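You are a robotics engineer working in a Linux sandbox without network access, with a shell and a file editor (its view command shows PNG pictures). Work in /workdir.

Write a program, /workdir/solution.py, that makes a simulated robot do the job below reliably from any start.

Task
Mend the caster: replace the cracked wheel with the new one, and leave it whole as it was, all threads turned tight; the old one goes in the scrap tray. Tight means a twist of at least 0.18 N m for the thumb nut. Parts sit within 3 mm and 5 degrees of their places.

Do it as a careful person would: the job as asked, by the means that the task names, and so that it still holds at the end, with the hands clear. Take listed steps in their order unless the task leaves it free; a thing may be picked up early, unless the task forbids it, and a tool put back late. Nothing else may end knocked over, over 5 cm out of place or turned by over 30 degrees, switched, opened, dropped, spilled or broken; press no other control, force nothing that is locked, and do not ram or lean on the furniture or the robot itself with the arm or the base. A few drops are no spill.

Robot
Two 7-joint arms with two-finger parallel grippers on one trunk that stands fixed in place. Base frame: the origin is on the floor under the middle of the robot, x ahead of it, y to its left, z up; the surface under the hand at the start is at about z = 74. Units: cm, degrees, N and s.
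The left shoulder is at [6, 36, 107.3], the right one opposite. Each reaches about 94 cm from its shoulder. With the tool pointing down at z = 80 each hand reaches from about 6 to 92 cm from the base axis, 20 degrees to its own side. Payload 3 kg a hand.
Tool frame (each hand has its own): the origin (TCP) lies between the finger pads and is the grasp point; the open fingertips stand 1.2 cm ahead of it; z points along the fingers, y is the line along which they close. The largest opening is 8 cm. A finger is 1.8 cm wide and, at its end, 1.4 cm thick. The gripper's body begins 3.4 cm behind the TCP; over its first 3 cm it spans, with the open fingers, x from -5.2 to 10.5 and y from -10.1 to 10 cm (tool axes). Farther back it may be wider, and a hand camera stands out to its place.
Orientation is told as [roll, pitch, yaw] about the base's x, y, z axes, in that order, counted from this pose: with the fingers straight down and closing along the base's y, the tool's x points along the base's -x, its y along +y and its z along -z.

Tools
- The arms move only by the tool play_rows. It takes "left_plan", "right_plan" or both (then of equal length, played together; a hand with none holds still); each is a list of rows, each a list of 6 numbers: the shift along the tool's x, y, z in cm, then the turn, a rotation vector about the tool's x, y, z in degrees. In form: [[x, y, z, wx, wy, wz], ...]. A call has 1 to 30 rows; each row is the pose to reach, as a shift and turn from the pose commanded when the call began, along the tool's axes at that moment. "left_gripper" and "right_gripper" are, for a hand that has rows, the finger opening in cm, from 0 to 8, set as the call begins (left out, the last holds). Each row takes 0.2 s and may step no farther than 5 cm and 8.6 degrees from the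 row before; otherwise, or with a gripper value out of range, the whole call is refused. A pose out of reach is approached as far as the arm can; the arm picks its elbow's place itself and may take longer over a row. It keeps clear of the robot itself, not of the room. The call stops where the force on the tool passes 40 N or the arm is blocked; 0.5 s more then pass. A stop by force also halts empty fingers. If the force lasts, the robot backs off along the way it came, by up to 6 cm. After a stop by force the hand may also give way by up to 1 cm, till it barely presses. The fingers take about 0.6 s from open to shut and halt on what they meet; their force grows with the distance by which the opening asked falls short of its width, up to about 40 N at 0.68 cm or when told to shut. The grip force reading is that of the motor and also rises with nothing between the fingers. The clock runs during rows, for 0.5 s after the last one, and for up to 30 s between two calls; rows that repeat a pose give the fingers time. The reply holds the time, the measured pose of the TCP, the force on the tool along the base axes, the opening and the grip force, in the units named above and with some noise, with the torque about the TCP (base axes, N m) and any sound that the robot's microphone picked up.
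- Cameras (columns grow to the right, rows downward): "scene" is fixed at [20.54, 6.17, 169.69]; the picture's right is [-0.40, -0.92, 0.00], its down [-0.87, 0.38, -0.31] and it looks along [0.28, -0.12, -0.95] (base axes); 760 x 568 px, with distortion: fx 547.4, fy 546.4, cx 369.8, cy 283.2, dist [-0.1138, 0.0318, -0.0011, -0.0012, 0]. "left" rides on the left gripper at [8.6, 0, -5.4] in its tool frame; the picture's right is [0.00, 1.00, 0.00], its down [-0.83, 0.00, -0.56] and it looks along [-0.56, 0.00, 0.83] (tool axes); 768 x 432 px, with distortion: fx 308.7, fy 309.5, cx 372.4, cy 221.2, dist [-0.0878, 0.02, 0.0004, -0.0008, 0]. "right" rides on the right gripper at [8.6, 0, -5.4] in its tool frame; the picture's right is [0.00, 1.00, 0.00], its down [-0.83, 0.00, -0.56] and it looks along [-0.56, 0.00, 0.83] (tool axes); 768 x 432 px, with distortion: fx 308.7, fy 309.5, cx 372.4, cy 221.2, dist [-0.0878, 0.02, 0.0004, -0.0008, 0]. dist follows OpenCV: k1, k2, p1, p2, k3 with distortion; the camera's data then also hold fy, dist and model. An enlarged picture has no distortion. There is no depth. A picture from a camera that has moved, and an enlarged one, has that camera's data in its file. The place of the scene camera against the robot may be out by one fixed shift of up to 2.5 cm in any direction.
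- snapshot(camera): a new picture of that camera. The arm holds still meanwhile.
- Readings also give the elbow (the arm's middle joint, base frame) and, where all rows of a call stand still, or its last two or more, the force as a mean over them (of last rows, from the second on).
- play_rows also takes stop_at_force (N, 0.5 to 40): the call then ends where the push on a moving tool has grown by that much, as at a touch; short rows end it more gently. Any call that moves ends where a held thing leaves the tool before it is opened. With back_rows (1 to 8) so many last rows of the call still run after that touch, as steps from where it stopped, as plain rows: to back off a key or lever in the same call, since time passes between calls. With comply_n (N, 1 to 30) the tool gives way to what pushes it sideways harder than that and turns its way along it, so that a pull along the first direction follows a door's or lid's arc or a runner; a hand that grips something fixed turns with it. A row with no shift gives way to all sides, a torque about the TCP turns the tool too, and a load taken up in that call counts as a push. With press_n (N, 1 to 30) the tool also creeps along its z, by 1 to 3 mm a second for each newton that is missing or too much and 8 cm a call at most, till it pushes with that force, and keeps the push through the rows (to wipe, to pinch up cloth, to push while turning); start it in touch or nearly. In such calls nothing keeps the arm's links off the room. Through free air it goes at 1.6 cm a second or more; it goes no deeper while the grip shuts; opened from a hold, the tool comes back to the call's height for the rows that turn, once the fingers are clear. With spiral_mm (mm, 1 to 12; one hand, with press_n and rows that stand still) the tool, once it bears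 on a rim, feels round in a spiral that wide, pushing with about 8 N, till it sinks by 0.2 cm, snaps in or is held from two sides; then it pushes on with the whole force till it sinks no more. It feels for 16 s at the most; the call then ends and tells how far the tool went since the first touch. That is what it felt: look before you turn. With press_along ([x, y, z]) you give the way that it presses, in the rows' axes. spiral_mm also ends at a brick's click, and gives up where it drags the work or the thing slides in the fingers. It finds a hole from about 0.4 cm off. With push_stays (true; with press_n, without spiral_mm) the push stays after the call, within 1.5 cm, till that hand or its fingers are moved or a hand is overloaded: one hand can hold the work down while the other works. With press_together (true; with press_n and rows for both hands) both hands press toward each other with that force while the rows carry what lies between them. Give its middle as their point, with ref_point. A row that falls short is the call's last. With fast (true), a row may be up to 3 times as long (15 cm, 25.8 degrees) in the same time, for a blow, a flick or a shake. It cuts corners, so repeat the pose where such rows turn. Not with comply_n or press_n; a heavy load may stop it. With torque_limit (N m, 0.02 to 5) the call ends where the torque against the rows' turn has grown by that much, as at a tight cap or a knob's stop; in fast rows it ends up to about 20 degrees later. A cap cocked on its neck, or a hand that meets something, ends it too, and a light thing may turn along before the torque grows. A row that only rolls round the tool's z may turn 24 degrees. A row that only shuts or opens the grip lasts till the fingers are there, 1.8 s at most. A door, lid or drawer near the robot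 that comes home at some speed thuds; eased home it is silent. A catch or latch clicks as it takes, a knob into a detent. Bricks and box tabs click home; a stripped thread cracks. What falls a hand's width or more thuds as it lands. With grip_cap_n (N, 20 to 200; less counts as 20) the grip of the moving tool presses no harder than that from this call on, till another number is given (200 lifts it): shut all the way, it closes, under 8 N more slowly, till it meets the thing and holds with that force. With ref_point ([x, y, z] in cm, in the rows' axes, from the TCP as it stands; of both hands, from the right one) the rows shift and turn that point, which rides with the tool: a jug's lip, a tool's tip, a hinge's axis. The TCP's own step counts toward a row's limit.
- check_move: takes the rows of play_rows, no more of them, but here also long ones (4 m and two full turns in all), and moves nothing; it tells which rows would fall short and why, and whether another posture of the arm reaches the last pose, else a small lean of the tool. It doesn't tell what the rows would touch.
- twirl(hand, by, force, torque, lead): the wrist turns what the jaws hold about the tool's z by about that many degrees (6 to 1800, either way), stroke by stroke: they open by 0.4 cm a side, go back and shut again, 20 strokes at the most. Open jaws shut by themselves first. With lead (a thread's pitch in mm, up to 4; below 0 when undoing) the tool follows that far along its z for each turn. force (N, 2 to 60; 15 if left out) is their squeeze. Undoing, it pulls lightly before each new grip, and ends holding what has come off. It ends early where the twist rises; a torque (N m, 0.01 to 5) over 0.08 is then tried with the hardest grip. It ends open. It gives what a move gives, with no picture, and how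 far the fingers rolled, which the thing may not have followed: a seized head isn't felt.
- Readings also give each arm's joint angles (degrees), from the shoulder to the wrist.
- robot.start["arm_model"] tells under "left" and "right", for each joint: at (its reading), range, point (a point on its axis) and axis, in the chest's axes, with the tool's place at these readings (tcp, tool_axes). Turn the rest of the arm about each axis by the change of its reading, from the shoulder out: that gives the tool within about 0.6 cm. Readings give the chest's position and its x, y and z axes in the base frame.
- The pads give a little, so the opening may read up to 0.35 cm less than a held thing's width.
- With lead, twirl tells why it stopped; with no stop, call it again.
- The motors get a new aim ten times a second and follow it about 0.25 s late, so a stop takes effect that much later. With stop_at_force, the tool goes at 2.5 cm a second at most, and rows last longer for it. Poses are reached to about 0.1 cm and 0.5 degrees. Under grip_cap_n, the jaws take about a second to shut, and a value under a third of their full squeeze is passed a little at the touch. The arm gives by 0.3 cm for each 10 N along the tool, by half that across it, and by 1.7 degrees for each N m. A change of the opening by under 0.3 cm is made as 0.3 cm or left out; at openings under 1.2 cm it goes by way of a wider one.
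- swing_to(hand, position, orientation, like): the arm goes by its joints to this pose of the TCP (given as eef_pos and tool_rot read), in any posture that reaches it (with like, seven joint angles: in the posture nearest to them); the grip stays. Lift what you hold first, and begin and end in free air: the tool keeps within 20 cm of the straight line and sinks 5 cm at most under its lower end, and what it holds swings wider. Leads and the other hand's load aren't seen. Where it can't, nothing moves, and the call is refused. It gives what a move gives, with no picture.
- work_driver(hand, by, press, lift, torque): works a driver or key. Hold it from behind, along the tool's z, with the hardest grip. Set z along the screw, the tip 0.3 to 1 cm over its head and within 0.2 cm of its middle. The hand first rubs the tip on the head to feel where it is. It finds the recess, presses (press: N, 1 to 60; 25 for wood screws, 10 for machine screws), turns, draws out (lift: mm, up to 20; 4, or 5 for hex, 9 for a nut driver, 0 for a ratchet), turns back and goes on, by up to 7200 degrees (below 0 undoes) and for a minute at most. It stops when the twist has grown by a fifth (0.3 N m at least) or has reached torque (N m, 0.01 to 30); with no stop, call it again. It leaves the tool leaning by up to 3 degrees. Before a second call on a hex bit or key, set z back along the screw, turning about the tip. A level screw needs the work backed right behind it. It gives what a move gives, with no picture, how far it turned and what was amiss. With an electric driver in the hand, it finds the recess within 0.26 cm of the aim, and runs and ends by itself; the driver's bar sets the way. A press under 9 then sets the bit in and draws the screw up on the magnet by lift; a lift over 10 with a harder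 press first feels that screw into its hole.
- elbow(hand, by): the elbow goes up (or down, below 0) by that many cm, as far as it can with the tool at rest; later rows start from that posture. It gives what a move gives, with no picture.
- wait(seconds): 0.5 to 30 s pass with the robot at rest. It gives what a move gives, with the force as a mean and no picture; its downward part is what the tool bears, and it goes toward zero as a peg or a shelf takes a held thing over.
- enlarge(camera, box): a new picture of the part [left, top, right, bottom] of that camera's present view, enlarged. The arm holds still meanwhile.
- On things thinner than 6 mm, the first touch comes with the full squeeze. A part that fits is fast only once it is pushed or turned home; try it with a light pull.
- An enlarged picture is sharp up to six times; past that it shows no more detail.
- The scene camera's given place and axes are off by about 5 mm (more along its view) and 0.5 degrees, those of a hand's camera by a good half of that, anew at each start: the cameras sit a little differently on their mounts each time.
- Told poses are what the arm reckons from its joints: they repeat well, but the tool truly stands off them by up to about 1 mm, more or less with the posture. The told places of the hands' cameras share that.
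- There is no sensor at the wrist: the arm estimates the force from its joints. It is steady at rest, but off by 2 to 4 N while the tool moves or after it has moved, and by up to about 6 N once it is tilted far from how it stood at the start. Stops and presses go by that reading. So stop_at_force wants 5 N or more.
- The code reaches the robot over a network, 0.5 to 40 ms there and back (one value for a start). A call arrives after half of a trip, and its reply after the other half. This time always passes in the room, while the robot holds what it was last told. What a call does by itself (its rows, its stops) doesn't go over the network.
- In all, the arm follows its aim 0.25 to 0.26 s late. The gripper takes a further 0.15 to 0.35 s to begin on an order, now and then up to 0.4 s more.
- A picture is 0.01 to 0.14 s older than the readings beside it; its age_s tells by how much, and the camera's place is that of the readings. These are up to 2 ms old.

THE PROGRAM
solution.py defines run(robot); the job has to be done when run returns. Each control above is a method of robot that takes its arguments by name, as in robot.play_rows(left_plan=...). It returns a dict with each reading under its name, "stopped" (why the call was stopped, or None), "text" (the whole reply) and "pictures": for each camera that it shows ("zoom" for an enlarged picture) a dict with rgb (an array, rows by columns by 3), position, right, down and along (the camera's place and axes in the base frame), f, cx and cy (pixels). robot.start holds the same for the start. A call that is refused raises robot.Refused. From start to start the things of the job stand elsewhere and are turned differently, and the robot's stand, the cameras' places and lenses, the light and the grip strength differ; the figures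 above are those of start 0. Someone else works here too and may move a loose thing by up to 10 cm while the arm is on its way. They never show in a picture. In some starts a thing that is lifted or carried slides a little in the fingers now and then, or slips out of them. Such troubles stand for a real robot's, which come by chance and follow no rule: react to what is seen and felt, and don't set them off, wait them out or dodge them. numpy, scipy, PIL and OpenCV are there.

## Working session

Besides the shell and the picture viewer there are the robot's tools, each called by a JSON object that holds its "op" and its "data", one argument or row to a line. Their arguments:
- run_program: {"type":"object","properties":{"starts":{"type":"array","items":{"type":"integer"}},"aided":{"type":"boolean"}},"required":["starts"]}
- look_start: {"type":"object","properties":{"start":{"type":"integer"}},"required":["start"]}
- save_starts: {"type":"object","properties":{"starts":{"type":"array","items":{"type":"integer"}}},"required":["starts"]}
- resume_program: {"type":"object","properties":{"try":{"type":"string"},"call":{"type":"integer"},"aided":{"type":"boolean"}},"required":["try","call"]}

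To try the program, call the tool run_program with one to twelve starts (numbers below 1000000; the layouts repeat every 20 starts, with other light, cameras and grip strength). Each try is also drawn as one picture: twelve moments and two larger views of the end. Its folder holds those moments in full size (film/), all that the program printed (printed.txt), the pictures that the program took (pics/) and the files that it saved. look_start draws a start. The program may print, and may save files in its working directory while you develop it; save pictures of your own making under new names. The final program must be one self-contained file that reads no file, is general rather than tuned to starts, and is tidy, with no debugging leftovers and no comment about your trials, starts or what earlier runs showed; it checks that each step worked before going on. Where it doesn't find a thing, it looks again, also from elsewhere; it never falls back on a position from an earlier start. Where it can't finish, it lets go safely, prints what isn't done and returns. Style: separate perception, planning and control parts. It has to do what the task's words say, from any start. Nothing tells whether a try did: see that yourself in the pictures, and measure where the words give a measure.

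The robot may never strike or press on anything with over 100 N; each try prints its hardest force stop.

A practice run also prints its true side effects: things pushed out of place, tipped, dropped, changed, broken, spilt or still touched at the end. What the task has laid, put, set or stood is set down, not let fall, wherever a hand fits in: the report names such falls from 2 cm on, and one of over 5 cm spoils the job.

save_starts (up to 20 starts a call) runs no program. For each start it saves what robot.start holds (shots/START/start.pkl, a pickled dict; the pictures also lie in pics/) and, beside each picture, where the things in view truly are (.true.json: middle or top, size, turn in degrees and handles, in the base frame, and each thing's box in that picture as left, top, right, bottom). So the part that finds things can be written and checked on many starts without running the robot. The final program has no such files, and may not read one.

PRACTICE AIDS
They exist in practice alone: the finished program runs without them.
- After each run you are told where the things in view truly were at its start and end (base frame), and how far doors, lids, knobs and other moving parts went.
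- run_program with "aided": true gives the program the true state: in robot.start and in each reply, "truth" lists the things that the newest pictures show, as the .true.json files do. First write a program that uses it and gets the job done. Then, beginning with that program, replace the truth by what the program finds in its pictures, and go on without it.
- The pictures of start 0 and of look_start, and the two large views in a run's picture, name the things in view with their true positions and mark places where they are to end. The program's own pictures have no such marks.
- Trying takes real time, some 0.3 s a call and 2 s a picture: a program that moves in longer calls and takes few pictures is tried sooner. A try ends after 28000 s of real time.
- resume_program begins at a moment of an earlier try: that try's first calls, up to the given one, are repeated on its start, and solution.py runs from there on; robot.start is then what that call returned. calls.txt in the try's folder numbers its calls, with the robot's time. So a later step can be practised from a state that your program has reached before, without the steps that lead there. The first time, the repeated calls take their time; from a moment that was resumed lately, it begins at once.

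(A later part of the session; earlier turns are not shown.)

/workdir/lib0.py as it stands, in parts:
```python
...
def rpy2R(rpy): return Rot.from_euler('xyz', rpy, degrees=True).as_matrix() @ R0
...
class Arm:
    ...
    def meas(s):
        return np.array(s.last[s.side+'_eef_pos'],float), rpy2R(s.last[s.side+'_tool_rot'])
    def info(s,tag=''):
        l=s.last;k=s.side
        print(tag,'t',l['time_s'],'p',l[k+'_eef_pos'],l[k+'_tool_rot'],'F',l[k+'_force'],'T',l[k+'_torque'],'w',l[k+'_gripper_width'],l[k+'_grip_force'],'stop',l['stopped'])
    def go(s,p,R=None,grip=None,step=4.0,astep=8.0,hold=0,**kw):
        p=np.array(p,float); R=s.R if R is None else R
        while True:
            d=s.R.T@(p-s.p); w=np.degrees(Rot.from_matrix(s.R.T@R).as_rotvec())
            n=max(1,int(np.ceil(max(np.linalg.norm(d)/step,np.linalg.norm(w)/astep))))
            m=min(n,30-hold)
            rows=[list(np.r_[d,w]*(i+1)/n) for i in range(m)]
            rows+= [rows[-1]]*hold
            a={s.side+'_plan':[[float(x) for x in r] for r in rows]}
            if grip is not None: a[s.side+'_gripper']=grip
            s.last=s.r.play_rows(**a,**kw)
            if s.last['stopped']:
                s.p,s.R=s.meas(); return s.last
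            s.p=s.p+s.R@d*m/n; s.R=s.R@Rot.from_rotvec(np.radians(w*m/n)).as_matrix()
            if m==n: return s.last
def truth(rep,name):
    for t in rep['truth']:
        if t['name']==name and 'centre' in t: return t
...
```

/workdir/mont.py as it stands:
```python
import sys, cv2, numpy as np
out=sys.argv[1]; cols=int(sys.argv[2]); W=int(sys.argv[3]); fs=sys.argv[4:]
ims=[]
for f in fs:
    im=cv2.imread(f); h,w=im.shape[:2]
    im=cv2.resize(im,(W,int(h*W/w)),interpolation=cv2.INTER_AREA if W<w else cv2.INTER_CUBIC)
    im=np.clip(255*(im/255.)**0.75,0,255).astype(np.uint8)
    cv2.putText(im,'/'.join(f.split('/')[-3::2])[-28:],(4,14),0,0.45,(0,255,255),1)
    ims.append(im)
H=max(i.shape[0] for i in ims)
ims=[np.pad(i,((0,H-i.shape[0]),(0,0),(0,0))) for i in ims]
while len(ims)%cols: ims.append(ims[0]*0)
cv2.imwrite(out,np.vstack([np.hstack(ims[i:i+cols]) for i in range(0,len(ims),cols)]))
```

View /workdir/tmp/a.png

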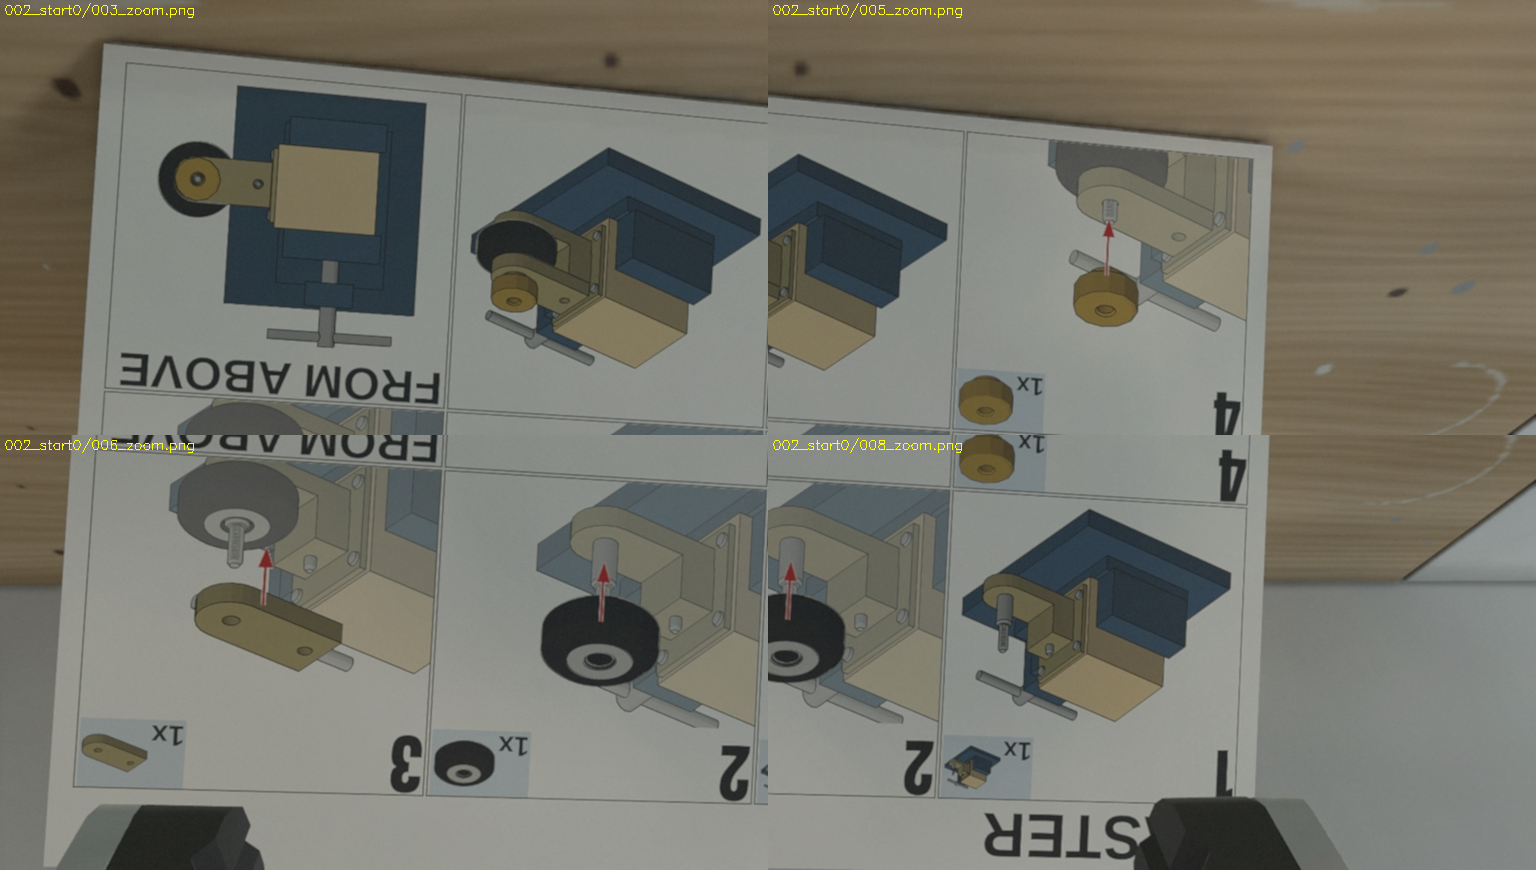

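View /workdir/tmp/b.png

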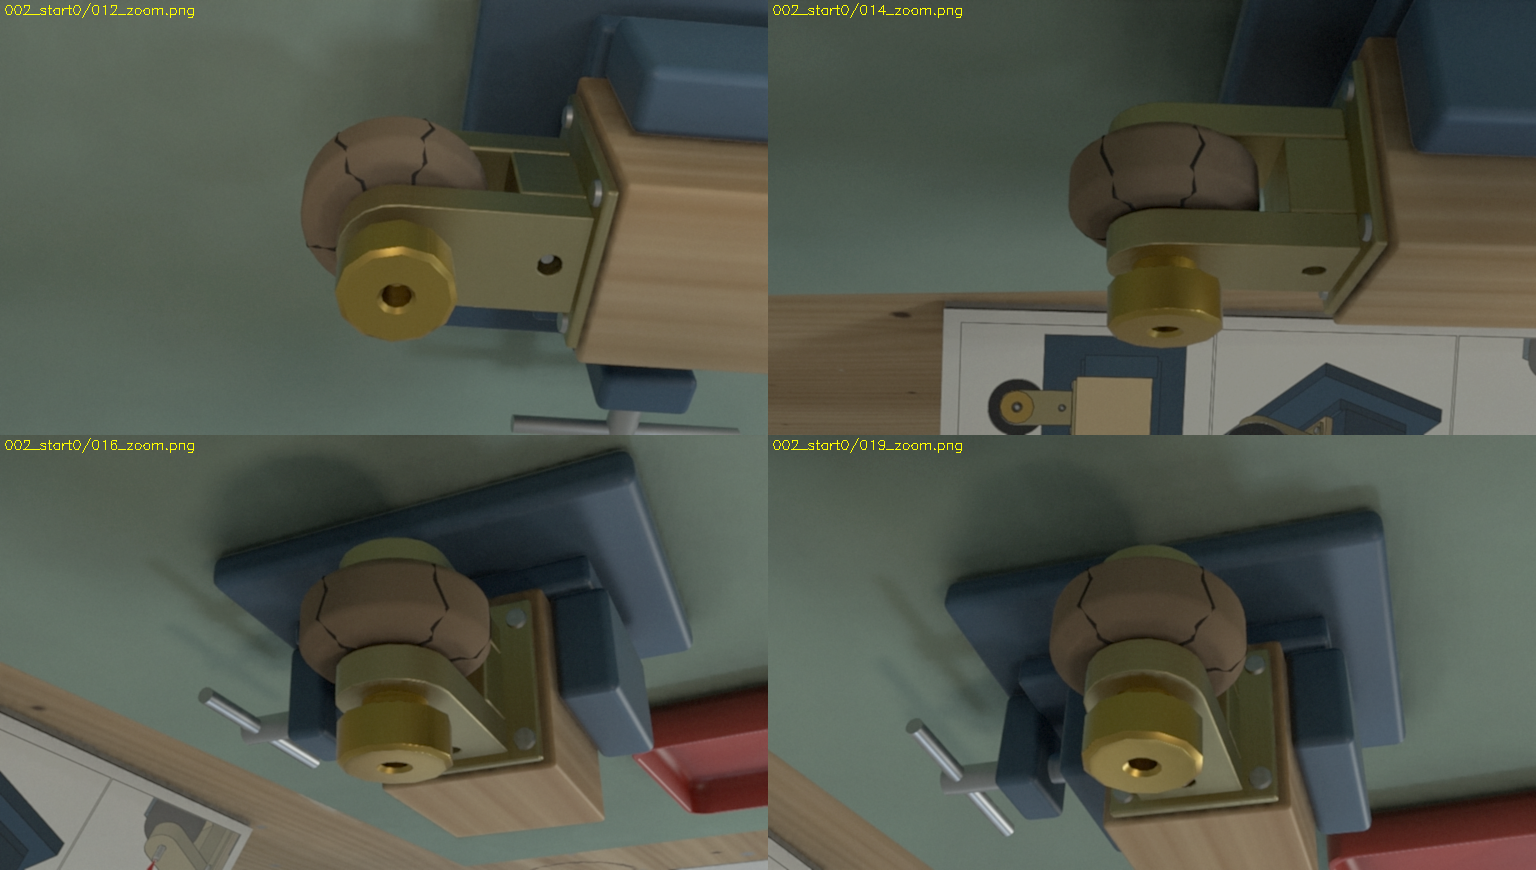

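```bash
cd /workdir; cat >> lib0.py <<'EOF'
def short(t):
    return '\n'.join(l for l in t.split('\n') if not l.startswith(('left_','chest','right_elbow','right_joint','time_s')))
def show(rep,*names):
    for n in names:
        t=truth(rep,n)
        if t: print('   T',n,t['centre'],t['yaw'],t['tilt'],t['foot_top_z'])
def zoom(A,P,half=64):
    p,R=A.meas(); c=R.T@(np.array(P)-p)-[8.6,0,-5.4]
    x=c[1]; y=c@[-0.83,0,-0.56]; z=c@[-0.56,0,0.83]
    u=372+309*x/z; v=221+309*y/z
    return A.r.enlarge(camera=A.side,box=[int(u-half),int(v-half*0.5625),int(u+half),int(v+half*0.5625)])
EOF
cat > e2.py <<'EOF'
def run(robot):
    A=Arm(robot,'right'); tr=robot.start
    nut=np.array(truth(tr,'thumb nut')['centre']); th=truth(tr,'side plate')['yaw']
    R=rpy2R([0,0,th+180])
    A.go([nut[0],nut[1],100],R); A.go([nut[0],nut[1],90],R,grip=4.5); A.info('above')
    robot.snapshot(camera='right')
    A.go([nut[0],nut[1],83.8],R,step=2,stop_at_force=10); A.info('at')
    robot.snapshot(camera='right'); zoom(A,nut+[0,0,.5],100)
    A.go(A.p,R,grip=0,hold=3); A.info('grip')
    robot.snapshot(camera='right'); zoom(A,nut+[0,0,.5],100)
    for k in range(4):
        r=A.last=robot.twirl(hand='right',by=-720,lead=-1.0,force=30,torque=1.0); print(short(r['text'])); print([k for k in r if not k.startswith(('left','right'))])
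        A.p,A.R=A.meas()
        r=robot.snapshot(camera='right'); show(r,'thumb nut','side plate')
        if A.last['right_grip_force']>5: break
EOF
cat lib0.py e2.py > solution.py
```

```text
(no output)
```

{"op": "run_program", "data": {
  "starts": [0],
  "aided": true
}}

```text
start 0: the program ran to its end; ended at 210 s after 17 calls; force stops 0; side effects: caster nut is still touched; picture: runs/003_start0/film.png
truly, at the start (base frame, cm): caster vise middle [55.2, -2.9, 79.0], turned -95.0 degrees; new wheel middle [58.5, -32.6, 75.8], turned 32.0 degrees; side plate middle [52.9, -7.3, 81.8], turned -95.0 degrees; thumb nut middle [52.8, -8.8, 83.0], turned -95.0 degrees; cracked wheel middle [52.8, -8.8, 80.2], turned -95.0 degrees; scrap tray top [46.6, 17.8, 75.3], turned -89.0 degrees; scrap tray middle [46.6, 17.8, 76.0], turned -89.0 degrees; caster work board middle [55.9, -7.1, 74.4], turned -89.0 degrees; caster leaflet middle [88.5, -0.2, 87.3], turned -96.0 degrees
truly, at the end (base frame, cm): caster vise middle [55.2, -2.9, 79.0], turned -95.0 degrees; new wheel middle [58.5, -32.6, 75.8], turned 32.0 degrees; side plate middle [52.9, -7.3, 81.8], turned -95.0 degrees; thumb nut middle [52.7, -8.8, 84.1], turned 77.0 degrees; cracked wheel middle [52.8, -8.8, 80.2], turned -95.0 degrees; scrap tray top [46.6, 17.8, 75.3], turned -89.0 degrees; caster work board middle [55.9, -7.1, 74.4], turned -89.0 degrees; scrap tray middle [46.6, 17.8, 76.0], turned -89.0 degrees; caster leaflet middle [88.5, -0.2, 87.3], turned -96.0 degrees
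above t 3.9 p [52.77, -8.86, 90.03] [0.0, 0.1, 85.0] F [-0.7, -0.8, 0.2] T [0.12, -0.21, -0.04] w 4.49 0.0 stop None
at t 7.0 p [52.79, -8.85, 83.8] [0.0, 0.1, 85.1] F [-0.8, -0.9, 0.2] T [0.17, -0.17, 0.11] w 4.49 0.1 stop None
grip t 8.8 p [52.79, -8.86, 83.8] [0.0, 0.1, 85.0] F [-0.5, -0.8, -0.2] T [0.12, -0.21, 0.09] w 2.52 39.8 stop None
right_eef_pos: [52.79, -8.72, 84.01]
right_tool_rot: [0.3, 0.3, 85.2]
right_force: [0.1, -1.3, -0.6]
right_mean force: [0.11, -1.28, -0.57]
right_torque: [0.09, -0.11, -0.13]
right_gripper_width: 3.94
right_grip_force: 0.0
fingers rolled: -720.0
strokes: 6
['stopped', 'text', 'time_s', 'chest position', 'chest axes', 'fingers rolled', 'strokes', 'truth', 'pictures']
   T thumb nut [52.8, -8.8, 83.2] -95.0 0 [82.4, 84.0]
   T side plate [52.9, -7.3, 81.8] -95.0 0 [81.3, 82.2]
right_eef_pos: [52.76, -8.69, 84.24]
right_tool_rot: [0.6, -0.2, 85.9]
right_force: [-0.5, 0.2, -1.2]
right_mean force: [-0.61, 0.19, -1.09]
right_torque: [0.05, -0.2, -0.06]
right_gripper_width: 3.94
right_grip_force: 0.1
fingers rolled: -720.0
strokes: 6
['stopped', 'text', 'time_s', 'chest position', 'chest axes', 'fingers rolled', 'strokes', 'truth', 'pictures']
   T thumb nut [52.8, -8.8, 83.4] -94.0 0 [82.6, 84.2]
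   T side plate [52.9, -7.3, 81.8] -95.0 0 [81.3, 82.2]
right_eef_pos: [52.75, -8.73, 84.57]
right_tool_rot: [1.1, -0.4, 86.4]
right_force: [-0.4, 0.0, -1.0]
right_mean force: [-0.42, -0.05, -1.01]
right_torque: [0.06, -0.15, -0.08]
right_gripper_width: 3.94
right_grip_force: 0.0
fingers rolled: -720.0
strokes: 6
['stopped', 'text', 'time_s', 'chest position', 'chest axes', 'fingers rolled', 'strokes', 'truth', 'pictures']
   T thumb nut [52.8, -8.8, 83.6] -94.0 0 [82.8, 84.4]
   T side plate [52.9, -7.3, 81.8] -95.0 0 [81.3, 82.2]
right_eef_pos: [52.75, -8.76, 85.11]
right_tool_rot: [-1.1, 0.2, -103.2]
right_force: [-1.2, 0.5, -0.7]
right_torque: [0.09, -0.3, -0.07]
right_gripper_width: 2.52
right_grip_force: 27.4
fingers rolled: -170.0
strokes: 2
stopped: it has come off its thread and is still held
['stopped', 'text', 'time_s', 'chest position', 'chest axes', 'fingers rolled', 'strokes', 'truth', 'pictures']
   T thumb nut [52.7, -8.8, 84.1] 77.0 2 [83.3, 85.0]
   T side plate [52.9, -7.3, 81.8] -95.0 0 [81.3, 82.2]
```

```bash
cd /workdir; P=runs/003_start0/pics; ls $P | grep png; cat runs/003_start0/calls.txt; python3 mont.py tmp/a.png 2 768 $(ls $P/*.png | grep -v 000_ | head -8)
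```

```text
000_left.png
000_right.png
000_scene.png
003_right.png
006_right.png
007_zoom.png
009_right.png
010_zoom.png
013_right.png
016_right.png
019_right.png
021_right.png
1 2.8 s play_rows
2 3.9 s play_rows
3 3.9 s snapshot
4 7.0 s play_rows
5 7.0 s snapshot
6 7.0 s enlarge
7 8.8 s play_rows
8 8.8 s snapshot
9 8.8 s enlarge
10 72.3 s twirl
11 72.3 s snapshot
12 136.7 s twirl
13 136.7 s snapshot
14 200.8 s twirl
15 200.8 s snapshot
16 209.7 s twirl
17 209.8 s snapshot
```

View /workdir/tmp/a.png

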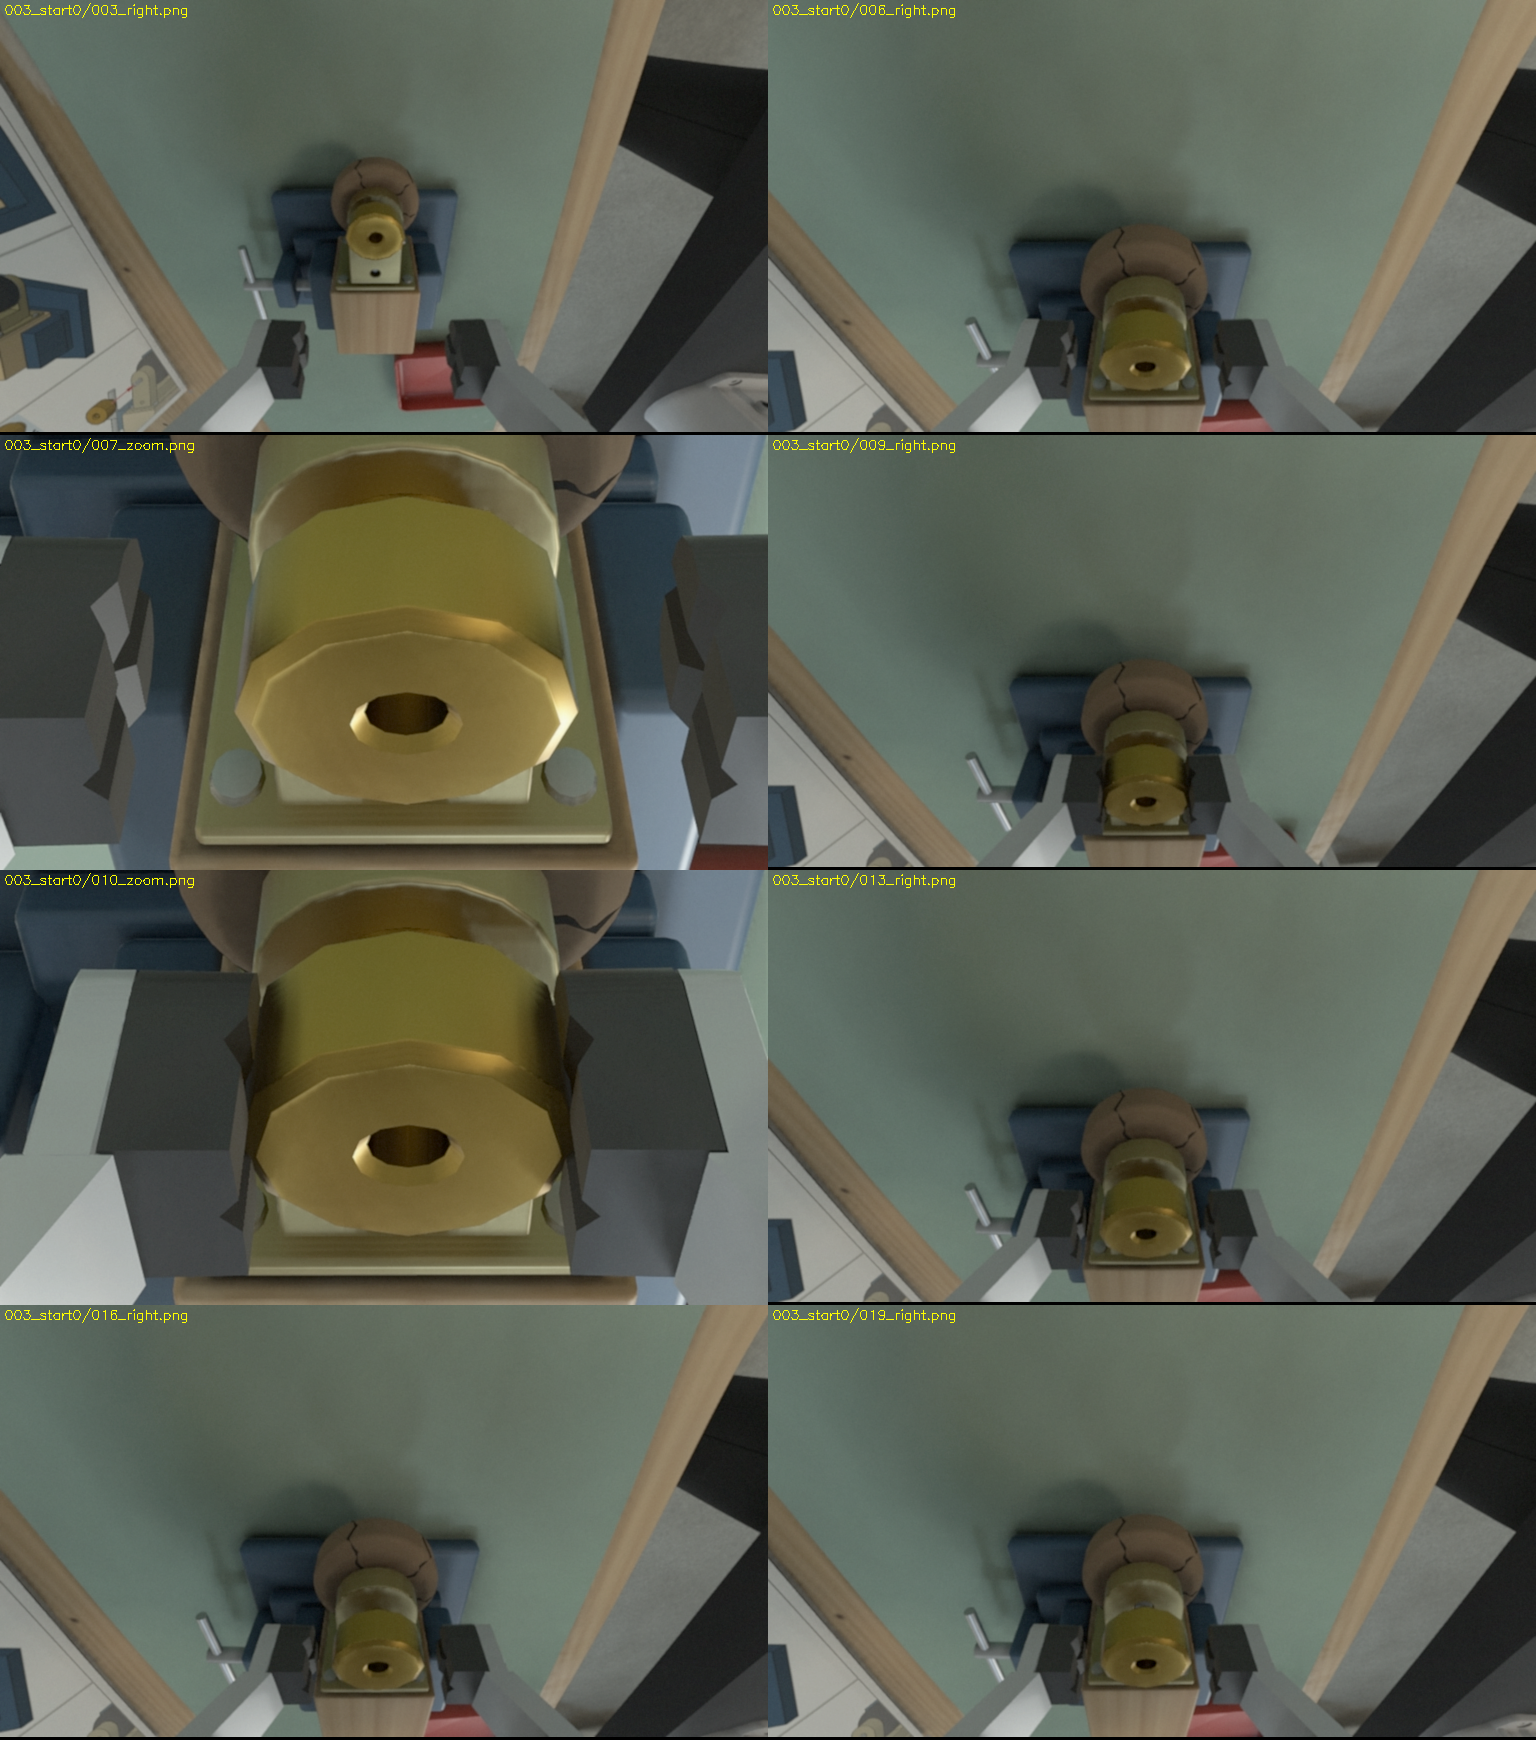

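```bash
cd /workdir; cat > e3.py <<'EOF'
def run(robot):
    A=Arm(robot,'right')
    ax=np.array([52.8,-8.8]); th=-95; u=np.array([np.cos(np.radians(th)),np.sin(np.radians(th))])
    R=rpy2R([0,0,th+180])
    A.go(A.p+[0,0,3],step=1,grip=0); A.info('lift')
    A.go([*ax,88],rpy2R([0,0,-10]),astep=8);A.go([*ax,88],R); A.info('back')
    zoom(A,A.p,100)
    n=np.array([45,-22.]); 
    A.go([*n,88]); A.go([*n,78]); A.info('low'); A.go([*n,76.2],step=0.2,stop_at_force=6); A.info('down')
    A.go(A.p,grip=4.5,hold=3); A.go([*n,90]); show(robot.snapshot(camera='right'),'thumb nut')
    g=ax-u*1.3
    A.go([*g,90]); zoom(A,[*g,82.2],64); A.go([*g,82.6],step=2); A.info('plate'); zoom(A,[*g,82.2],110)
    A.go(A.p,grip=0,hold=3); A.info('grip'); zoom(A,[*g,82.2],110)
    A.go([*g,86],step=0.5); A.info('lift'); zoom(A,A.p,110); show(robot.snapshot(camera='right'),'side plate')
    q=np.array([52,-22.])
    A.go([*q,86]); A.go([*q,78]); A.info('low'); A.go([*q,75.8],step=0.2,stop_at_force=6); A.info('down')
    A.go(A.p,grip=4.5,hold=3); A.go([*q,90]); show(robot.snapshot(camera='right'),'side plate')
    A.go([*ax,90],grip=6.5); zoom(A,[*ax,81.2],64); A.go([*ax,80.8],step=2); A.info('wheel')
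    A.go(A.p,grip=0,hold=3); A.info('grip'); zoom(A,[*ax,81.2],128)
    A.go([*ax,86],step=0.5); A.info('lift'); zoom(A,A.p,128); show(robot.snapshot(camera='right'),'cracked wheel')
    A.go([*ax,89]); t=np.array([46.6,17.8]); A.go([*t,89]); A.info('tray'); A.go([*t,78.5]); A.go([*t,76.3],step=0.2,stop_at_force=6); A.info('down')
    A.go(A.p,grip=6,hold=3); A.go([*t,92]); show(robot.snapshot(camera='right'),'cracked wheel')
    A.go([*ax,92],grip=8)
EOF
cat lib0.py e3.py > solution.py
```

```text
(no output)
```

{"op": "resume_program", "data": {
  "try": "003_start0",
  "call": 17,
  "aided": true
}}

```text
start 0: the program crashed; ended at 225 s after 14 calls; force stops 0; side effects: none; picture: runs/004_start0/film.png
truly, at the start (base frame, cm): caster vise middle [55.2, -2.9, 79.0], turned -95.0 degrees; new wheel middle [58.5, -32.6, 75.8], turned 32.0 degrees; side plate middle [52.9, -7.3, 81.8], turned -95.0 degrees; thumb nut middle [52.8, -8.8, 83.0], turned -95.0 degrees; cracked wheel middle [52.8, -8.8, 80.2], turned -95.0 degrees; scrap tray top [46.6, 17.8, 75.3], turned -89.0 degrees; scrap tray middle [46.6, 17.8, 76.0], turned -89.0 degrees; caster work board middle [55.9, -7.1, 74.4], turned -89.0 degrees; caster leaflet middle [88.5, -0.2, 87.3], turned -96.0 degrees
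truly, at the end (base frame, cm): caster vise middle [52.6, -12.4, 79.0], turned -59.0 degrees; new wheel middle [58.5, -32.6, 75.8], turned 32.0 degrees; side plate middle [53.3, -17.4, 81.8], turned -58.0 degrees; thumb nut middle [54.1, -18.6, 83.6], turned 113.0 degrees; cracked wheel middle [54.1, -18.6, 80.2], turned -59.0 degrees; scrap tray top [46.6, 17.8, 75.3], turned -89.0 degrees; caster work board middle [55.9, -7.1, 74.4], turned -89.0 degrees; scrap tray middle [46.6, 17.8, 76.0], turned -89.0 degrees; caster leaflet middle [88.5, -0.2, 87.3], turned -96.0 degrees
lift t 211.3 p [52.71, -8.74, 88.15] [-1.1, 0.1, -103.2] F [-0.6, -0.7, -1.0] T [0.2, -0.18, -0.03] w 0.93 0.1 stop stopped in row 4 (right hand): the held thing left the tool; the commanded pose is now the measured one
back t 213.9 p [52.59, -8.73, 88.11] [-0.8, 0.2, -74.4] F [-0.2, -1.9, 0.1] T [0.32, -0.09, -0.04] w 0.0 29.2 stop None
low t 216.4 p [55.08, 5.77, 78.19] [-0.7, -0.1, -74.4] F [0.0, 1.2, 1.8] T [-0.08, -0.19, 0.04] w 0.0 28.0 stop None
down t 217.5 p [55.08, 5.76, 78.18] [-0.6, -0.3, -74.5] F [0.4, -0.6, 0.0] T [0.13, -0.04, 0.02] w 0.0 28.7 stop stopped in row 3 (right hand): the force on the tool changed by as much as was asked; the commanded pose now lies on the row's line, as far along as the tool got
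   T thumb nut [54.1, -18.6, 83.6] 113.0 0 [82.8, 84.4]
plate t 224.6 p [54.77, -2.19, 80.22] [-0.8, -0.2, -75.1] F [-0.1, 0.1, 0.5] T [0.1, -0.19, -0.05] w 4.52 0.0 stop None
Traceback (most recent call last):
  File "solution.py", line 59, in run
    A.go([*g,90]); zoom(A,[*g,82.2],64); A.go([*g,82.6],step=2); A.info('plate'); zoom(A,[*g,82.2],110)
                                                                                  ~~~~^^^^^^^^^^^^^^^^^
  File "solution.py", line 47, in zoom
    return A.r.enlarge(camera=A.side,box=[int(u-half),int(v-half*0.5625),int(u+half),int(v+half*0.5625)])
           ~~~~~~~~~~~^^^^^^^^^^^^^^^^^^^^^^^^^^^^^^^^^^^^^^^^^^^^^^^^^^^^^^^^^^^^^^^^^^^^^^^^^^^^^^^^^^^
Refused: 554 is not a number from 0 to 432
```

View /workdir/runs/004_start0/film.png

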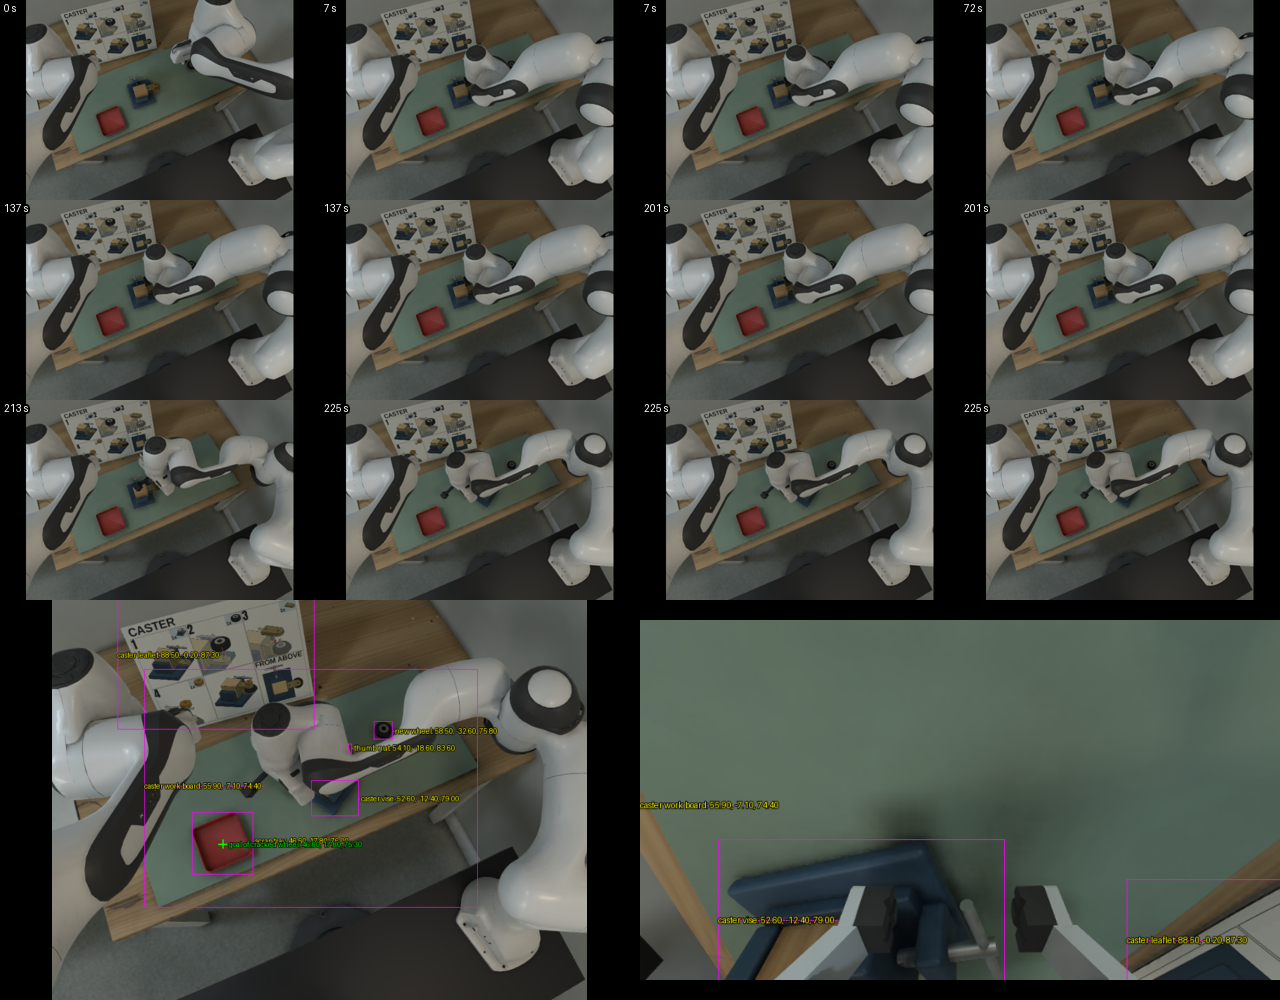

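```bash
cd /workdir; cat runs/004_start0/calls.txt | tail -16; ls runs/004_start0/pics; python3 mont.py tmp/a.png 2 768 runs/003_start0/pics/021_right.png $(ls runs/004_start0/pics/*zoom.png | tail -2 | head -1)
```

```text
15 200.8 s snapshot
16 209.7 s twirl
17 209.8 s snapshot
18 211.3 s play_rows
19 213.2 s play_rows
20 213.9 s play_rows
21 213.9 s enlarge
22 215.3 s play_rows
23 216.4 s play_rows
24 217.5 s play_rows
25 219.4 s play_rows
26 221.7 s play_rows
27 221.7 s snapshot
28 223.2 s play_rows
29 223.3 s enlarge
30 224.6 s play_rows
022_right.json
022_right.png
027_zoom.json
027_zoom.png
033_right.json
033_right.png
035_zoom.json
035_zoom.png
```

View /workdir/tmp/a.png

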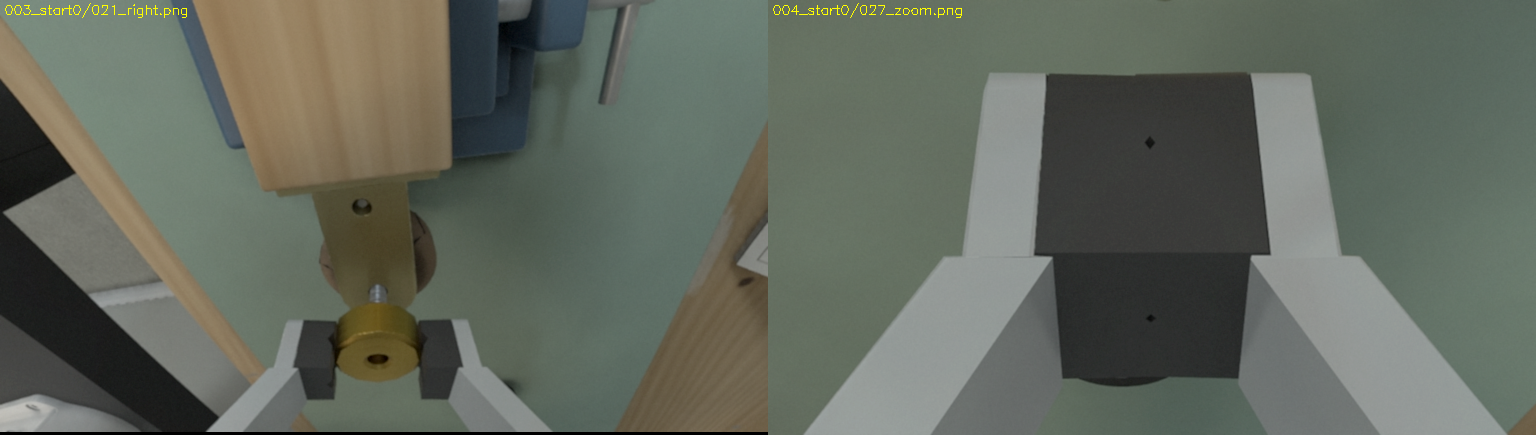

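```bash
cd /workdir; python3 - <<'EOF'
s=open('lib0.py').read()
s=s.replace("""            if s.last['stopped']:
                s.p,s.R=s.meas(); return s.last
""","""            if s.last['stopped'] or 'out of reach' in s.last['text']:
                print('   !',short(s.last['text']).split('\\n')[-2:])
                s.p,s.R=s.meas()
                if 'out of reach' in s.last['text']: raise RuntimeError(s.last['text'])
                return s.last
""")
s=s.replace("return A.r.enlarge(camera=A.side,box=[int(u-half),int(v-half*0.5625),int(u+half),int(v+half*0.5625)])",
"v=min(max(v,half*0.5625+1),431-half*0.5625); u=min(max(u,half+1),767-half)\n    return A.r.enlarge(camera=A.side,box=[int(u-half),int(v-half*0.5625),int(u+half),int(v+half*0.5625)])")
open('lib0.py','w').write(s)
EOF
cat > e3.py <<'EOF'
def run(robot):
    A=Arm(robot,'right')
    for k in range(6):
        A.go(A.p+[0,0,0.5],step=0.5); A.info('lift'); show(robot.snapshot(camera='right'),'thumb nut')
EOF
cat lib0.py e3.py > solution.py
```

```text
(no output)
```

{"op": "resume_program", "data": {
  "try": "003_start0",
  "call": 17,
  "aided": true
}}

```text
start 0: the program ran to its end; ended at 215 s after 12 calls; force stops 0; side effects: caster nut on the floor; picture: runs/005_start0/film.png
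truly, at the start (base frame, cm): caster vise middle [55.2, -2.9, 79.0], turned -95.0 degrees; new wheel middle [58.5, -32.6, 75.8], turned 32.0 degrees; side plate middle [52.9, -7.3, 81.8], turned -95.0 degrees; thumb nut middle [52.8, -8.8, 83.0], turned -95.0 degrees; cracked wheel middle [52.8, -8.8, 80.2], turned -95.0 degrees; scrap tray top [46.6, 17.8, 75.3], turned -89.0 degrees; scrap tray middle [46.6, 17.8, 76.0], turned -89.0 degrees; caster work board middle [55.9, -7.1, 74.4], turned -89.0 degrees; caster leaflet middle [88.5, -0.2, 87.3], turned -96.0 degrees
truly, at the end (base frame, cm): caster vise middle [55.2, -2.9, 79.0], turned -95.0 degrees; new wheel middle [58.5, -32.6, 75.8], turned 32.0 degrees; side plate middle [52.9, -7.3, 81.8], turned -95.0 degrees; thumb nut middle [39.8, -11.4, 76.2], turned -85.0 degrees; cracked wheel middle [52.8, -8.8, 80.2], turned -95.0 degrees; scrap tray top [46.6, 17.8, 75.3], turned -89.0 degrees; caster work board middle [55.9, -7.1, 74.4], turned -89.0 degrees; scrap tray middle [46.6, 17.8, 76.0], turned -89.0 degrees; caster leaflet middle [88.5, -0.2, 87.3], turned -96.0 degrees
lift t 211.0 p [52.76, -8.79, 85.62] [-1.1, 0.2, -103.2] F [-0.2, -0.6, -1.3] T [0.09, -0.17, -0.05] w 2.52 39.2 stop None
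   T thumb nut [52.8, -8.8, 84.7] 77.0 2 [83.8, 85.5]
lift t 211.8 p [52.77, -8.78, 86.1] [-1.2, 0.2, -103.2] F [-0.5, 0.6, -2.1] T [0.02, -0.25, -0.13] w 2.52 39.1 stop None
   T thumb nut [52.7, -8.8, 85.1] 77.0 2 [84.3, 86.0]
lift t 212.6 p [52.79, -8.77, 86.62] [-1.1, 0.2, -103.2] F [-0.4, -0.8, -1.6] T [0.26, -0.2, -0.14] w 2.52 40.1 stop None
   T thumb nut [52.8, -8.8, 85.7] 77.0 2 [84.8, 86.5]
lift t 213.3 p [52.77, -8.77, 87.14] [-1.1, 0.2, -103.2] F [0.3, -0.2, -0.8] T [0.14, -0.01, -0.2] w 2.52 39.2 stop None
   T thumb nut [52.8, -8.8, 86.2] 77.0 2 [85.3, 87.0]
lift t 214.1 p [52.76, -8.79, 87.63] [-1.1, 0.1, -103.2] F [0.5, -0.7, 0.2] T [0.23, -0.1, -0.15] w 1.77 0.0 stop None
   T thumb nut [52.2, -9.1, 83.7] 85.0 44 [81.8, 85.5]
   ! ['heard: thud', 'stopped in row 1 (right hand): the held thing left the tool; the commanded pose is now the measured one']
lift t 214.6 p [52.75, -8.78, 87.75] [-1.1, 0.1, -103.2] F [-0.5, -0.6, -0.1] T [0.22, -0.19, -0.13] w 0.0 31.2 stop stopped in row 1 (right hand): the held thing left the tool; the commanded pose is now the measured one
   T thumb nut [40.0, -11.6, 76.2] -117.0 90 [74.5, 77.9]
```

```bash
cd /workdir; cat > lib1.py <<'EOF'
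import numpy as np, cv2, pickle, time
from scipy.spatial.transform import Rotation as Rot
DOWN = np.diag([-1.0, 1.0, -1.0])
def rz(a): return Rot.from_euler('z', a, degrees=True).as_matrix()
def unit(a): return np.array([np.cos(np.radians(a)), np.sin(np.radians(a))])
def wrap(a, period=360.0): return (a + period / 2) % period - period / 2
def attitude(yaw, lean=(0, 0)):
    return rz(yaw) @ Rot.from_rotvec([lean[0], lean[1], 0], degrees=True).as_matrix() @ DOWN
class Arm:
    def __init__(s, robot, side):
        s.r=robot; s.side=side; s.last=robot.start; s.sh=np.array([6,36. if side=='left' else -36.])
    def get(s,k): return s.last[s.side+'_'+k]
    @property
    def p(s): return np.array(s.get('eef_pos'),float)
    @property
    def R(s): return Rot.from_euler('xyz', s.get('tool_rot'), degrees=True).as_matrix() @ DOWN
    def heading(s,p): return np.degrees(np.arctan2(p[1]-s.sh[1],p[0]-s.sh[0]))
    def mid(s,p): return s.heading(p)+(45 if s.side=='right' else -45)
    def yawlean(s):
        M=s.R@DOWN; q=Rot.from_matrix(M).as_quat(); yaw=np.degrees(2*np.arctan2(q[2],q[3]))
        lean=Rot.from_matrix(rz(-yaw)@M).as_rotvec(degrees=True)[:2]
        j7=s.get('joint angles')[6]; g=s.heading(s.p)+(-j7 if s.side=='right' else j7)
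        return g+wrap(yaw-g),lean
    def info(s,tag=''):
        l=s.last;k=s.side
        print(tag,'t',l['time_s'],'p',l[k+'_eef_pos'],l[k+'_tool_rot'],'F',l[k+'_force'],'T',l[k+'_torque'],'w',l[k+'_gripper_width'],l[k+'_grip_force'],'stop',l['stopped'])
    def go(s,p=None,yaw=None,lean=(0,0),grip=None,step=4.0,astep=8.0,hold=0,**kw):
        p=s.p if p is None else np.array(p,float)
        while True:
            p0,R0=s.p,s.R; y0,l0=s.yawlean()
            y1=y0 if yaw is None else s.mid(p)+wrap(yaw-s.mid(p)); l1=np.array(lean,float)
            n=max(1,int(np.ceil(max(np.linalg.norm(p-p0)/step,(abs(y1-y0)+np.linalg.norm(l1-l0))/astep))))
            m=min(n,20); rows=[]
            for i in range(m):
                t=(i+1)/n
                rows.append([float(v) for v in np.r_[R0.T@(p-p0)*t,Rot.from_matrix(R0.T@attitude(y0+(y1-y0)*t,l0+(l1-l0)*t)).as_rotvec(degrees=True)]])
            rows+= [rows[-1]]*hold
            a={s.side+'_plan':rows}
            if grip is not None: a[s.side+'_gripper']=grip
            s.last=s.r.play_rows(**a,**kw)
            if 'out of reach' in s.last['text']: raise RuntimeError(s.last['text'])
            if s.last['stopped']: print('   !',s.last['stopped']); return s.last
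            if m==n: return s.last
    def settle(s,p,yaw,lean=(0,0),**kw):
        for k in range(4):
            s.go(p,yaw,lean,**kw); e=s.p-p; a=Rot.from_matrix(s.R@attitude(yaw,lean).T).as_rotvec(degrees=True)
            print('      settle',k,e.round(2),a.round(2))
            if np.linalg.norm(e)<0.025 and np.linalg.norm(a)<0.25: break
    def grip(s,w,**kw):
        s.last=s.r.play_rows(**{s.side+'_plan':[[0.]*6]*3,s.side+'_gripper':w},**kw)
def truth(rep,name):
    for t in rep['truth']:
        if t['name']==name and 'centre' in t: return t
def short(t):
    return '\n'.join(l for l in t.split('\n') if not l.startswith(('left_','chest','right_elbow','right_joint','time_s')))
def show(rep,*names):
    for n in names:
        t=truth(rep,n)
        if t: print('   T',n,t['centre'],t['yaw'],t['tilt'],t['foot_top_z'])
SHOTS=[]
def zoom(A,P,rad,tag):
    c=A.R.T@(np.array(P)-A.p)-[8.6,0,-5.4]
    x=c[1]; y=c@[-0.83,0,-0.56]; z=c@[-0.56,0,0.83]
    u=372+305*x/z; v=221+305*y/z; h=max(36,309*rad/z); w=h/0.5625
    v=min(max(v,h+1),431-h); u=min(max(u,w+1),767-w)
    r=A.r.enlarge(camera=A.side,box=[int(u-w),int(v-h),int(u+w),int(v+h)]); A.last=r if A.side+'_eef_pos' in r else A.last
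    SHOTS.append(dict(tag=tag,pic=r['pictures']['zoom'],p=A.p,R=A.R,w=A.get('gripper_width'),truth=r.get('truth')))
    pickle.dump(SHOTS,open('shots.pkl','wb'))
    return r
def camlook(target,yaw,dist,pitch=0,off=34):
    R=attitude(yaw,(0,pitch)); d=np.array([-np.sin(np.radians(off)),0,np.cos(np.radians(off))])
    return np.array(target)-R@d*dist-R@np.array([8.6,0,-5.4])
EOF
cat > e3.py <<'EOF'
def views(A,P,yaw,tag,rad,dist=16,wide=True):
    for dy,pitch,d,off in ([(0,0,dist,25),(-70,0,dist,25),(70,0,dist,25),(0,20,dist,20),(0,-20,dist,34),(0,0,dist+10,15)] if wide else [(0,0,dist,25),(-70,0,dist,25),(0,20,dist,20)]):
        A.go(camlook(P,yaw+dy,d,pitch,off),yaw+dy,(0,pitch)); zoom(A,P,rad,tag)
def run(robot):
    A=Arm(robot,'right'); tr=robot.start
    nut=np.array(truth(tr,'thumb nut')['centre']); th=truth(tr,'side plate')['yaw']; Y=th+180; ax=nut[:2]
    A.go([*ax,100],Y)
    views(A,[*(ax-unit(th)*1.0),82.5],Y,'caster',3.2)
    A.settle([*ax,87],Y,grip=4.5); A.settle([*ax,83.8],Y,step=1); zoom(A,[*ax,83.3],1.9,'nut_at')
    A.grip(0); A.info('grip'); zoom(A,[*ax,83.3],1.9,'nut_grip')
    for k in range(4):
        r=A.last=robot.twirl(hand='right',by=-1800,lead=-1.0,force=30,torque=1.0); print(short(r['text']))
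        if r['stopped']: break
    A.go([*ax,85.6]); A.info('lift'); A.go([*ax,85.6],Y); zoom(A,A.p-[0,0,.5],1.9,'nut_held')
    n=np.array([45,-25.]); 
    A.go([*n,85.6],Y); A.go([*n,77.5],Y); A.info('low'); A.go([*n,76.2],Y,step=0.1,stop_at_force=6); A.info('down')
    A.grip(4.5); A.go([*n,90],Y); show(robot.snapshot(camera='right'),'thumb nut')
    views(A,[*n,76],Y,'nut_board',2,15)
    g=ax-unit(th)*1.3
    A.go([*g,92],Y); views(A,[*g,82.2],Y,'plate_on',3.2)
    A.settle([*g,86],Y); A.settle([*g,82.6],Y,step=1); A.info('plate'); zoom(A,[*g,82.2],2.6,'plate_at')
    A.grip(0); A.info('grip'); zoom(A,[*g,82.2],2.6,'plate_grip')
    A.go([*g,85],Y,step=0.5); A.info('lift'); show(zoom(A,A.p-[0,0,.4],2.6,'plate_held'),'side plate')
    q=np.array([43,-33.])
    A.go([*q,85],Y); A.go([*q,77],Y); A.info('low'); A.go([*q,75.8],Y,step=0.1,stop_at_force=6); A.info('down')
    A.grip(4.5); A.go([*q,90],Y); show(robot.snapshot(camera='right'),'side plate')
    views(A,[*q,75.8],Y,'plate_board',3.2,15)
    A.go([*ax,92],Y,grip=6.5); views(A,[*ax,81.2],Y,'old_on',3,wide=False)
    A.settle([*ax,86],Y); A.go([*ax,80.8],Y,step=1); A.info('wheel')
    A.grip(0); A.info('grip'); zoom(A,[*ax,80.7],3,'old_grip')
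    A.go([*ax,85.5],Y,step=0.5); A.info('lift'); show(zoom(A,A.p,3,'old_held'),'cracked wheel')
    t=np.array(truth(tr,'scrap tray')['centre'][:2]); A.go([*ax,87],Y); A.go([*t,87],90); A.info('tray'); A.go([*t,78]); A.go([*t,76.3],step=0.1,stop_at_force=6); A.info('down')
    A.grip(6); A.go([*t,92]); show(zoom(A,[*t,76],8,'tray'),'cracked wheel')
    A.go([*ax,92],Y,grip=8); views(A,[*g,81.2],Y,'bare',3.2)
    w=np.array(truth(tr,'new wheel')['centre'][:2]); A.go([*w,95],60); views(A,[*w,76.3],60,'new',3,15)
    A.go([*w,95],Y)
EOF
cat lib1.py e3.py > solution.py
```

```text
(no output)
```

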